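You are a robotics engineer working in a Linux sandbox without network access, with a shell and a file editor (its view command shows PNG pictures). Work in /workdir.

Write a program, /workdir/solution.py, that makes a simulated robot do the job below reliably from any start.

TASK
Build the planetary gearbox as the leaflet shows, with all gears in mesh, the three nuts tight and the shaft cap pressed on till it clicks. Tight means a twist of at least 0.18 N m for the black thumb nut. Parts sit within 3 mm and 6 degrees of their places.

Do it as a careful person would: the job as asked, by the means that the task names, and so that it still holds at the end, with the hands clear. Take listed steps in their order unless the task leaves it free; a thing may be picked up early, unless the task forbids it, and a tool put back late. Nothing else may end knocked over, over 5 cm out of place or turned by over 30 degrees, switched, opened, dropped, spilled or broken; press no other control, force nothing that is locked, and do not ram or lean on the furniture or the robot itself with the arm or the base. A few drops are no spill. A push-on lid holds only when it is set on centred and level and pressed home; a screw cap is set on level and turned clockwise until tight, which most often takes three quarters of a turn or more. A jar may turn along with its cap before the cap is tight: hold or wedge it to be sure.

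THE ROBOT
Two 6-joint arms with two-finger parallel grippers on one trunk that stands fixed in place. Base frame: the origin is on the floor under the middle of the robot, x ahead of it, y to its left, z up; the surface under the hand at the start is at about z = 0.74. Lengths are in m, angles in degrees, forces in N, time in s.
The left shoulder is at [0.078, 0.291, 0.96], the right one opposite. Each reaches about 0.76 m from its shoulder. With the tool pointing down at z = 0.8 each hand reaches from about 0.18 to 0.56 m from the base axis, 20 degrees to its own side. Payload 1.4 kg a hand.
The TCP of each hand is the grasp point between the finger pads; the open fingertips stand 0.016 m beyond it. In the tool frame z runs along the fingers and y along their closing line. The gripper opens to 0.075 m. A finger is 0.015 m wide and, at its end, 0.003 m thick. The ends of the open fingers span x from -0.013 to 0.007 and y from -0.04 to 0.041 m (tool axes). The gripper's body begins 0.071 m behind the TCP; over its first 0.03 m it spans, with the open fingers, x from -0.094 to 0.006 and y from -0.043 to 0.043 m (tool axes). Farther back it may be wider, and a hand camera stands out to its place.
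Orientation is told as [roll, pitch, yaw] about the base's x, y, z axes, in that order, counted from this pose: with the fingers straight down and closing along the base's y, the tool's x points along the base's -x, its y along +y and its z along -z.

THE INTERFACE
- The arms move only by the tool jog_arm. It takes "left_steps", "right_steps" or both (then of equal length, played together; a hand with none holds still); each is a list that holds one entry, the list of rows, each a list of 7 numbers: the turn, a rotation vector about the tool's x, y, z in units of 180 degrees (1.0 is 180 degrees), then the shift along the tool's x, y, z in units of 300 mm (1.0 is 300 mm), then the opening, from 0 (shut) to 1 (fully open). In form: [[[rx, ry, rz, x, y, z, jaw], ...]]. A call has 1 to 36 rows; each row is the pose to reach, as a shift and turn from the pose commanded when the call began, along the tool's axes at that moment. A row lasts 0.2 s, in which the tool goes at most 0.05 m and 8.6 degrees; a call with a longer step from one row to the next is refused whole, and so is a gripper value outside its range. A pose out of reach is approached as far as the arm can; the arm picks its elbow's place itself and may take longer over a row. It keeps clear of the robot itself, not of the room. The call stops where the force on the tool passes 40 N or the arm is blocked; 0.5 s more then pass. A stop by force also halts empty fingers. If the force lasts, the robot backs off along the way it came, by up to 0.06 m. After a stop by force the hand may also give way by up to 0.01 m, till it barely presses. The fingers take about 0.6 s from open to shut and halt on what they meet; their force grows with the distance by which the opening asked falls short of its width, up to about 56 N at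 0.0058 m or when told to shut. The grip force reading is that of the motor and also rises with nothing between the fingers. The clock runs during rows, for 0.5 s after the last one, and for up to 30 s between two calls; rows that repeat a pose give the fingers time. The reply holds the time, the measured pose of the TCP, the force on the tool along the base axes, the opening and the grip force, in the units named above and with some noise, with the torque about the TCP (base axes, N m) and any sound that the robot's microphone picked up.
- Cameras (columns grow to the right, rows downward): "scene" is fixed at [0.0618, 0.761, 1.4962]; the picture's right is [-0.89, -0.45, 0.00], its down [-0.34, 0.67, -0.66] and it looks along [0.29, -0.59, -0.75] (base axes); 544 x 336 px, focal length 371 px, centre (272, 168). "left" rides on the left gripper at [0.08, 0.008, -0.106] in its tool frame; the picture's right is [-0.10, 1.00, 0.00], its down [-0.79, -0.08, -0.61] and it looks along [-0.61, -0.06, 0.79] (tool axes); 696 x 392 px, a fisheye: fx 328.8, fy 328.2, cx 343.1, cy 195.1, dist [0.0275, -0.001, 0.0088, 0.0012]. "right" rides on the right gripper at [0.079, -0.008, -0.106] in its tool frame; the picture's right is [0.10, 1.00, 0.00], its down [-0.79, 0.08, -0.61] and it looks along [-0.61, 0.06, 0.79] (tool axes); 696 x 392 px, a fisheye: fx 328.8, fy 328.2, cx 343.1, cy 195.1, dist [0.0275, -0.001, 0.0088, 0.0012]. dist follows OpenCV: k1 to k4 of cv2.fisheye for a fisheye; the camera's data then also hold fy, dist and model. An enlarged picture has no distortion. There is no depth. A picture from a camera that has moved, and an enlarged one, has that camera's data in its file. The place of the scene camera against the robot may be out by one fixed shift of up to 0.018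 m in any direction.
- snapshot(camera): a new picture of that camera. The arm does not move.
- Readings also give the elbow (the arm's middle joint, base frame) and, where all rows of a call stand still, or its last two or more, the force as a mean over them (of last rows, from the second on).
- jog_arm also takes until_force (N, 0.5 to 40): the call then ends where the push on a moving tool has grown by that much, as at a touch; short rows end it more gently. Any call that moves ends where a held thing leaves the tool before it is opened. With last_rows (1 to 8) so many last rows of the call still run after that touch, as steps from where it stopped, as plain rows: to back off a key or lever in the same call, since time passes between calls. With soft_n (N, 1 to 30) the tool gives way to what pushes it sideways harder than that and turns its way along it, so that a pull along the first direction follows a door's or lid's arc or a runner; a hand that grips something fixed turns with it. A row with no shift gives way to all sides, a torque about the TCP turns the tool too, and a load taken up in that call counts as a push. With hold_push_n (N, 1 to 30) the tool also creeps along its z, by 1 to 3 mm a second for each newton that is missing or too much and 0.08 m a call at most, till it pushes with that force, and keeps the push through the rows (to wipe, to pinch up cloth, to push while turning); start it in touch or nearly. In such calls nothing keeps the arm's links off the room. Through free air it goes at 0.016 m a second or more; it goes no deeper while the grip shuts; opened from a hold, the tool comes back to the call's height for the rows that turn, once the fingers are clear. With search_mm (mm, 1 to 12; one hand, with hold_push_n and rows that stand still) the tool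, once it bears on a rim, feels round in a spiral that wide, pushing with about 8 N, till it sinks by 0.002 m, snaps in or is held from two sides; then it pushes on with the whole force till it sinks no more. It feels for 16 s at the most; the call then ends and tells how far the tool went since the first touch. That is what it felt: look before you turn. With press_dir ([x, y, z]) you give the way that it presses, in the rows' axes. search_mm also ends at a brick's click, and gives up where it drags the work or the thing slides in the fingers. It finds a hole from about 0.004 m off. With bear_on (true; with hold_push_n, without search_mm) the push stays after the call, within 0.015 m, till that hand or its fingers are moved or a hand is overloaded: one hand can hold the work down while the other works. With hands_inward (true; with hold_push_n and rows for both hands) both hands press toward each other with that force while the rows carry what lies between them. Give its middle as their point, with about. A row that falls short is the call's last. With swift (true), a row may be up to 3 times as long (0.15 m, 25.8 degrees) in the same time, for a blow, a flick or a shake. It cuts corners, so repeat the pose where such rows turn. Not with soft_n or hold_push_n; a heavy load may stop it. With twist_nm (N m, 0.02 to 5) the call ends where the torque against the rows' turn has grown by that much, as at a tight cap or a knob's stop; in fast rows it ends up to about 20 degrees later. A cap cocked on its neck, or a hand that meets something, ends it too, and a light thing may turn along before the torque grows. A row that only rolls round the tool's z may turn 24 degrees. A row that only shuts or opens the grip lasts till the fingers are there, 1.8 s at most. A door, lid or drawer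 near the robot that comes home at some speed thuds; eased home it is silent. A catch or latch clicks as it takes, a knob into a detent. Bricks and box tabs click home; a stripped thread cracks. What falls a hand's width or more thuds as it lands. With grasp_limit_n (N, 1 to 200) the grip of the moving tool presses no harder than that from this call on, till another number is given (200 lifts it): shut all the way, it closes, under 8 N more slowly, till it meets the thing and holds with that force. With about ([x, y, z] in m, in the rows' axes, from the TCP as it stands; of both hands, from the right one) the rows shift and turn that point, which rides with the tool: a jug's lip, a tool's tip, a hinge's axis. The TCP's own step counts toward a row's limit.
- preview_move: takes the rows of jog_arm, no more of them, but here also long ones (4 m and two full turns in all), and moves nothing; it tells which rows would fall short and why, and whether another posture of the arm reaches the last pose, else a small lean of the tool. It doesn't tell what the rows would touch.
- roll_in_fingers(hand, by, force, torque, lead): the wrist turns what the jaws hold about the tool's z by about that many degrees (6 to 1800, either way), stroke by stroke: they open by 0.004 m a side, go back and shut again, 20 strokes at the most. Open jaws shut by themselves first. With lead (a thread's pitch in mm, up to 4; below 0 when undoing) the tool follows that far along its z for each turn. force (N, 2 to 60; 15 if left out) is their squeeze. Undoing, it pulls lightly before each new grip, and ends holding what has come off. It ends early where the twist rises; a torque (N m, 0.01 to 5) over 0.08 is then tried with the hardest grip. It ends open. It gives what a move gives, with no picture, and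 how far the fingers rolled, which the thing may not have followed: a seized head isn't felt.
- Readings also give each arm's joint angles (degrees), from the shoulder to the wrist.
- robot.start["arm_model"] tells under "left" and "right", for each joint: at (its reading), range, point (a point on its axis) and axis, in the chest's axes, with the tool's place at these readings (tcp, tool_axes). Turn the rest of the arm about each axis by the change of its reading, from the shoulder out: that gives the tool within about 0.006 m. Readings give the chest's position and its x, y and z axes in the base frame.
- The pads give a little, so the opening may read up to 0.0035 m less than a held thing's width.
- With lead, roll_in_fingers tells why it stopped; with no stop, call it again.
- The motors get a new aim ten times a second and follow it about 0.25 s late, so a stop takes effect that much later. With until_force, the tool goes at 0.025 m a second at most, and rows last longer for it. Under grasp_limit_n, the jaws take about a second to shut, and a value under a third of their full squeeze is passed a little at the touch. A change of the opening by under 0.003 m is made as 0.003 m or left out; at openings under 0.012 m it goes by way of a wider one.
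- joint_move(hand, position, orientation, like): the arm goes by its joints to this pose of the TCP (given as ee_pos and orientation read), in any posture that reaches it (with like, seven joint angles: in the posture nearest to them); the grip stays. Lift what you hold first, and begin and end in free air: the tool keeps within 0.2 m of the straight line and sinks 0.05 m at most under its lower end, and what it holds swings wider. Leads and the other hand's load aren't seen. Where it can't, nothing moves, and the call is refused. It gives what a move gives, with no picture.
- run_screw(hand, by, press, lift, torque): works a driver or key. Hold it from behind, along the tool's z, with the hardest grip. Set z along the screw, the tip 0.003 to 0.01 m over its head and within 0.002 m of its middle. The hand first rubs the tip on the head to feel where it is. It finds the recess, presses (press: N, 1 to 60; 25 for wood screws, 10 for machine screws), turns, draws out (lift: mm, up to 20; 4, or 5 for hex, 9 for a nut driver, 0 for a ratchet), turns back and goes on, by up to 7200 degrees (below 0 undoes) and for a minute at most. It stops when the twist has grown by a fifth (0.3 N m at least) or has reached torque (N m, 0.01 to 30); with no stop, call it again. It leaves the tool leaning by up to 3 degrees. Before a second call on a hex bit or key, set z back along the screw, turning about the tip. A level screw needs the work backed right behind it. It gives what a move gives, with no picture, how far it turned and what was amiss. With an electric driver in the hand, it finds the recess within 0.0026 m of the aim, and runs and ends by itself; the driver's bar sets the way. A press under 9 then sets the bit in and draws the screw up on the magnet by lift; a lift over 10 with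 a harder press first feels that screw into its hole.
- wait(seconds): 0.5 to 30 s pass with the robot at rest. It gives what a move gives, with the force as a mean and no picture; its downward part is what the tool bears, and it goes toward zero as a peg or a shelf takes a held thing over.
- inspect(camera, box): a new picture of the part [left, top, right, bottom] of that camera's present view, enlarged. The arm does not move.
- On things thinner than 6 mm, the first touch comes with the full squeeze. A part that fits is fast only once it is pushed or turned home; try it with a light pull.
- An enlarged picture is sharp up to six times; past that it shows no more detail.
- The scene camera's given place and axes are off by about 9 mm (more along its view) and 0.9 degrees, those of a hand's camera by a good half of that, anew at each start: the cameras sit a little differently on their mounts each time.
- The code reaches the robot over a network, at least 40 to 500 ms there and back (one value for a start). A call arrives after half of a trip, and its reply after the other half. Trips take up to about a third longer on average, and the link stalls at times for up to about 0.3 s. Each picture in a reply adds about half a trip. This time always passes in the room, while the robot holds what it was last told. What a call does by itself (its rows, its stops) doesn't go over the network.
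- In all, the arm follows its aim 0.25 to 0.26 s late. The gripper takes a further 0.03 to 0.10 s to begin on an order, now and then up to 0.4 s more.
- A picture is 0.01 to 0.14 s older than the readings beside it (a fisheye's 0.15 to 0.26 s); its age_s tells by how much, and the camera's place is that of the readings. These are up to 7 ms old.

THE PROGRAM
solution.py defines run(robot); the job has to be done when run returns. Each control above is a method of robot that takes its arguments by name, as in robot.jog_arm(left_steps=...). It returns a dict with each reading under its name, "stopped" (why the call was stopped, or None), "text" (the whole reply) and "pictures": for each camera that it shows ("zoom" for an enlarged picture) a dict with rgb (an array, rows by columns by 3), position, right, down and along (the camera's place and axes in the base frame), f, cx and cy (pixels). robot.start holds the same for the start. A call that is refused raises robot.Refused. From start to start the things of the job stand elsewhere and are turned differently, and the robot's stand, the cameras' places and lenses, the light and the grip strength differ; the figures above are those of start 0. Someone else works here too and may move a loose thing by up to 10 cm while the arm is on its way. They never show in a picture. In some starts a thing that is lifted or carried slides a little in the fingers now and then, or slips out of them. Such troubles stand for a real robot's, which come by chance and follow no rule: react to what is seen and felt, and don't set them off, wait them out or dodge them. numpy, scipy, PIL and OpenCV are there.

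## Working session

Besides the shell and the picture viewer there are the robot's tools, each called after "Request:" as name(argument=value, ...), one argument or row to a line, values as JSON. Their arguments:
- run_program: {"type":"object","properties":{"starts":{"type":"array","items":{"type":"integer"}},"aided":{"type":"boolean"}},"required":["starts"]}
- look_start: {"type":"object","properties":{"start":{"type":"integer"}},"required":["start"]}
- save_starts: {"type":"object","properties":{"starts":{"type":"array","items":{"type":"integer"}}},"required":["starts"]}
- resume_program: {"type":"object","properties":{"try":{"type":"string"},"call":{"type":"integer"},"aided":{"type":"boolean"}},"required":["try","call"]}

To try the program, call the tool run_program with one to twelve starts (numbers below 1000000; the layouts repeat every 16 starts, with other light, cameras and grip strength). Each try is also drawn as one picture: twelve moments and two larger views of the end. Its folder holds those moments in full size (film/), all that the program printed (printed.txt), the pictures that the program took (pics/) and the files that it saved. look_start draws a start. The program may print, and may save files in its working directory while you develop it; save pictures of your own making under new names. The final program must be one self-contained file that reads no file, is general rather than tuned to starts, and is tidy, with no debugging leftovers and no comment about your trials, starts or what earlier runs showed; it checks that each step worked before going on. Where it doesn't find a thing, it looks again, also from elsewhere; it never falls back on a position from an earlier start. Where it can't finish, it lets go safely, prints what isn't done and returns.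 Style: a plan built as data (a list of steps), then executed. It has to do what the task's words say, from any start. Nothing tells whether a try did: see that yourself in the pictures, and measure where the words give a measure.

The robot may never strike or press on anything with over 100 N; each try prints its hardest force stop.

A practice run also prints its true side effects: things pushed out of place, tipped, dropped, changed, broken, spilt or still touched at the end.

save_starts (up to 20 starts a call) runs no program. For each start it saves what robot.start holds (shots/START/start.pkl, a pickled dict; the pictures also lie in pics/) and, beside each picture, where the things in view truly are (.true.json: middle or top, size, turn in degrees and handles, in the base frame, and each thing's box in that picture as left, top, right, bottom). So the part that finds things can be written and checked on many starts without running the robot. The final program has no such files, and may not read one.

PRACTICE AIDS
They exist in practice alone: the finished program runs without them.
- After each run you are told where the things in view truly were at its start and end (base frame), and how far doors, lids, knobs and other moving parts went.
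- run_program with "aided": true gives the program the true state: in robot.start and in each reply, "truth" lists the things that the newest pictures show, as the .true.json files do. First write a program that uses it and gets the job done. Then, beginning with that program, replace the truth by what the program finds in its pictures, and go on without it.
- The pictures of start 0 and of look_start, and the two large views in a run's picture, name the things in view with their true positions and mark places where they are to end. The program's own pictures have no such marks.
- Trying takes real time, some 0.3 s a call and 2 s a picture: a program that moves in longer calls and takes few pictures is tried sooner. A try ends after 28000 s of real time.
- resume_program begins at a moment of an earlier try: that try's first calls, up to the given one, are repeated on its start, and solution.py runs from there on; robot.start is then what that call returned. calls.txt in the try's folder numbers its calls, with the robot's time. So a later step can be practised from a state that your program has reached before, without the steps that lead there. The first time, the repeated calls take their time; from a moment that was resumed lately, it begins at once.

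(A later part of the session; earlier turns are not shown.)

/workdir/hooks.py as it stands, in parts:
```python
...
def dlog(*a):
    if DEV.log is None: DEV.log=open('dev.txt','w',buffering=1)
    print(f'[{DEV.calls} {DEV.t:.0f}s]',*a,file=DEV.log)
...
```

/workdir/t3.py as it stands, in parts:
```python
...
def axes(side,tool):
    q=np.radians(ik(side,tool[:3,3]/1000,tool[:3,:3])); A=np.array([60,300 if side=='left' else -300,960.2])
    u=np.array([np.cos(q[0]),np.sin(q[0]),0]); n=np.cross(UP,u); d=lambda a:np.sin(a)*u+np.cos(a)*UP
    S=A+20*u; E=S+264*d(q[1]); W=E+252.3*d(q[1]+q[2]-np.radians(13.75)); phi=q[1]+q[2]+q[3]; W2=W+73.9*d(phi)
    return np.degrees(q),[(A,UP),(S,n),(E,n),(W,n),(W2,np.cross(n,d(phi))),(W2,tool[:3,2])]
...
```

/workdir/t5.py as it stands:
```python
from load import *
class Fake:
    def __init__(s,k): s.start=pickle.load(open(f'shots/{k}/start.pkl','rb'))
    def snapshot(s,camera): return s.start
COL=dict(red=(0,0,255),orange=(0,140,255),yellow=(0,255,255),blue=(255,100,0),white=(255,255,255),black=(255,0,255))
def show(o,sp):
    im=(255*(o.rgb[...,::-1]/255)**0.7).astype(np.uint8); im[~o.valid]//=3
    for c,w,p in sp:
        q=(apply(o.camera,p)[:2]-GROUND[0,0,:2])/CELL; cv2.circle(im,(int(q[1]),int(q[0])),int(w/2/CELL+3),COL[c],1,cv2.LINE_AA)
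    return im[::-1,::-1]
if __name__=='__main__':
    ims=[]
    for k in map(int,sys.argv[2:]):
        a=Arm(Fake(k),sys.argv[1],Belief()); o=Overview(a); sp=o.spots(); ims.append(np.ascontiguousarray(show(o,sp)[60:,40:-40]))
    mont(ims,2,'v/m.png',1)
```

```bash
cd /workdir
grep -h -i -E "reach|short|block" runs/0[01][0-9]*/dev.txt runs/00*/printed.txt 2>/dev/null | cut -c1-400 | sed -e 's/.*gap [0-9.]* [0-9.]*//' | sort | uniq -c | sort -rn | head; cat build.py; cat lg.py; cat t10.py | head -60
```

```text
      1 unreachable [ 0.473 -0.061  0.848]  None
      1 left hand would fall short: row 1 (row 1: joint 4 at its end (1 is at the shoulder); short by 0.267 m and 0.0 degrees; no clear posture reaches the last pose from here)
      1 dict_keys(['stopped', 'text', 'left hand would fall short', 'pictures'])
"""build.py main.py [nohooks] -> solution.py"""
import glob,sys
parts=[open(f).read().rstrip()+'\n' for f in sorted(glob.glob('/workdir/src/[a-y]_*.py'))]
extra=[open(f).read().rstrip()+'\n' for f in sys.argv[1:]]
open('/workdir/solution.py','w').write('\n\n'.join(parts+extra))
import builtins,symtable
def check(text):
    top=symtable.symtable(text,'solution.py','exec'); known={s.get_name() for s in top.get_symbols() if s.is_assigned() or s.is_imported() or s.is_namespace()}|set(dir(builtins))
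    def walk(t):
        for s in t.get_symbols():
            if s.is_referenced() and (s.is_global() or t is top) and s.get_name() not in known|{'fix','extra'}: print('UNDEFINED',s.get_name(),'in',t.get_name())
        for c in t.get_children(): walk(c)
    walk(top)
check(open('/workdir/solution.py').read())
"""lg.py RUN [-s] [from to]  compact log; -s = summary lines only"""
import sys,re,glob
a=sys.argv[1:]; short='-s' in a; a=[x for x in a if x!='-s']
run=sorted(glob.glob(f'/workdir/runs/{a[0]}*'))[-1]; lo=int(a[1]) if len(a)>1 else 0; hi=int(a[2]) if len(a)>2 else 1e9
for l in open(run+'/dev.txt'):
    m=re.match(r'\[(\d+) ',l)
    if not m or not lo<=int(m[1])<=hi: continue
    if short and ('jog_arm' in l and 'stop' not in l.lower() and 'sound' not in l.lower() or re.search(r'\] +(fit \d+ .* score (0\.[6-9]|1\.)|(left|right) errors|[a-z ]+ \[.*yaw)',l)): continue
    l=re.sub(r' +',' ',l.replace('jog_arm ','').replace(', ',' ').replace('[ ','[').replace("'",'')); l=re.sub(r' \(\d+\.\ds\)','',l); l=re.sub(r'(\.\d)\d(?=[ \]])',r'\1',l) if ' fit ' not in l and ' T [' not in l else l
    print(l.rstrip()[:260])
from load import *
from t5 import Fake,show
import json
def arm_from(run,name):
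    side=name.split('_')[1]
    a=Arm(Fake(0),side,Belief())
    j=json.load(open(f'runs/{run}/pics/{name}.json')); j['rgb']=cv2.imread(f'runs/{run}/pics/{name}.png')[...,::-1].copy()
    a.lens=j; a.robot.start['pictures'][side]=j
    return a
if __name__=='__main__':
    ims=[]
    for n in sys.argv[2:]:
        a=arm_from(sys.argv[1],n); o=Overview(a); sp=o.spots(); im=show(o,sp)
        m=colour_masks(o.rgb,1/CELL,o.valid)['black'][::-1,::-1]
        im=im.copy(); im[m&o.valid[::-1,::-1]]=(90,0,90)
        ims.append(np.ascontiguousarray(im[60:,40:-40])); print([(c,round(w)) for c,w,p in sp if c=='black'])
    mont(ims,2,'v/m.png',0.7)
```

```bash
cd /workdir && cat runs/003_start0/printed.txt | cut -c1-300 | head -40; grep -n -B2 -A25 "unreachable" runs/00*/solution.py | head -60
```

```text
/workdir/runs/003_start0 ['.link', 'solution.py', 'printed.txt', 'pics'] True
cmd [0.42 0.15 0.95] [0, 0, 0] err mm [ 0.3  0.5 -0.6] [-0.2, -0.2, 0.0] [-6.6, 2.7, -2.1] [20.2, 36.9, 0.0, 62.7, 80.3, 89.9, 20.3] t 1.7 real 0.87 [] None
time: 1.7
left_ee_pos: [0.4203, 0.1505, 0.9494]
left_orientation: [-0.2, -0.2, 0.0]
left_contact_force: [-6.6, 2.7, -2.1]
left_wrist_torque: [0.04, -0.02, 0.01]
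left_finger_gap: 0.075
left_finger_force: 0.1
left_joint angles: [20.2, 36.9, 0.0, 62.7, 80.3, 89.9, 20.3]
left_elbow: [0.2272, 0.2381, 1.1711]
right_ee_pos: [0.2806, -0.433, 1.0148]
right_orientation: [-0.5, -0.1, -0.2]
right_contact_force: [-0.2, 0.5, 0.7]
right_wrist_torque: [-0.03, 0.02, -0.04]
right_finger_gap: 0.075
right_finger_force: 0.0
right_joint angles: [-26.5, 5.4, 0.0, 91.0, 83.3, 90.4, -26.3]
right_elbow: [0.1, -0.3201, 1.223]
left joints allow a turn about the tool's z of: [140.0, -100.0]
chest position: [0.0001, -0.0, 0.9602]
chest axes: [[1.0, 0.0, 0.0], [0.0, 1.0, 0.0], [0.0, 0.0, 1.0]]
dict_keys(['stopped', 'text', 'time', 'left_ee_pos', 'left_orientation', 'left_contact_force', 'left_wrist_torque', 'left_finger_gap', 'left_finger_force', 'left_joint angles', 'left_elbow', 'right_ee_pos', 'right_orientation', 'right_contact_force', 'right_wrist_torque', 'right_finger_gap', 'right_
time: 3.4
left_ee_pos: [0.4207, 0.1505, 0.9497]
left_orientation: [-0.2, -0.1, 0.1]
left_contact_force: [-3.7, 0.8, -0.4]
left_mean force: [-4.27, 1.11, -1.14]
left_wrist_torque: [0.0, -0.04, 0.01]
left_finger_gap: 0.075
left_finger_force: 0.1
left_joint angles: [20.2, 37.0, 0.0, 62.4, 80.4, 89.9, 20.3]
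left_elbow: [0.2279, 0.2379, 1.171]
right_ee_pos: [0.2806, -0.433, 1.0148]
right_orientation: [-0.5, -0.1, -0.2]
right_contact_force: [-0.3, -0.7, 0.2]
right_mean force: [0.34, -0.25, 0.12]
right_wrist_torque: [-0.02, 0.01, 0.0]
right_finger_gap: 0.075
right_finger_force: 0.1
```

```bash
cd /workdir && grep -h "^cmd" runs/00[345]*/printed.txt | grep -v "\[\] None" | cut -c1-420 | head -8; grep -h -i "unreach" -A3 runs/00*/printed.txt | cut -c1-400 | head; cat runs/*/dev.txt | grep -o "gap [0-9.]* [0-9.]* [a-z].*" | sed -e 's/gap [0-9.]* [0-9.]* //' -e 's/row [0-9]*/row N/' | sort | uniq -c
```

```text
unreachable [ 0.473 -0.061  0.848]  None
      1 heard: snap
      1 stopped in row N (left hand): the force on the tool changed by as much as was asked; the commanded pose now lies on the row's line, as far along as the tool got
      9 stopped in row N (left hand): the torque grew by the amount asked; the commanded pose is now the measured one
```

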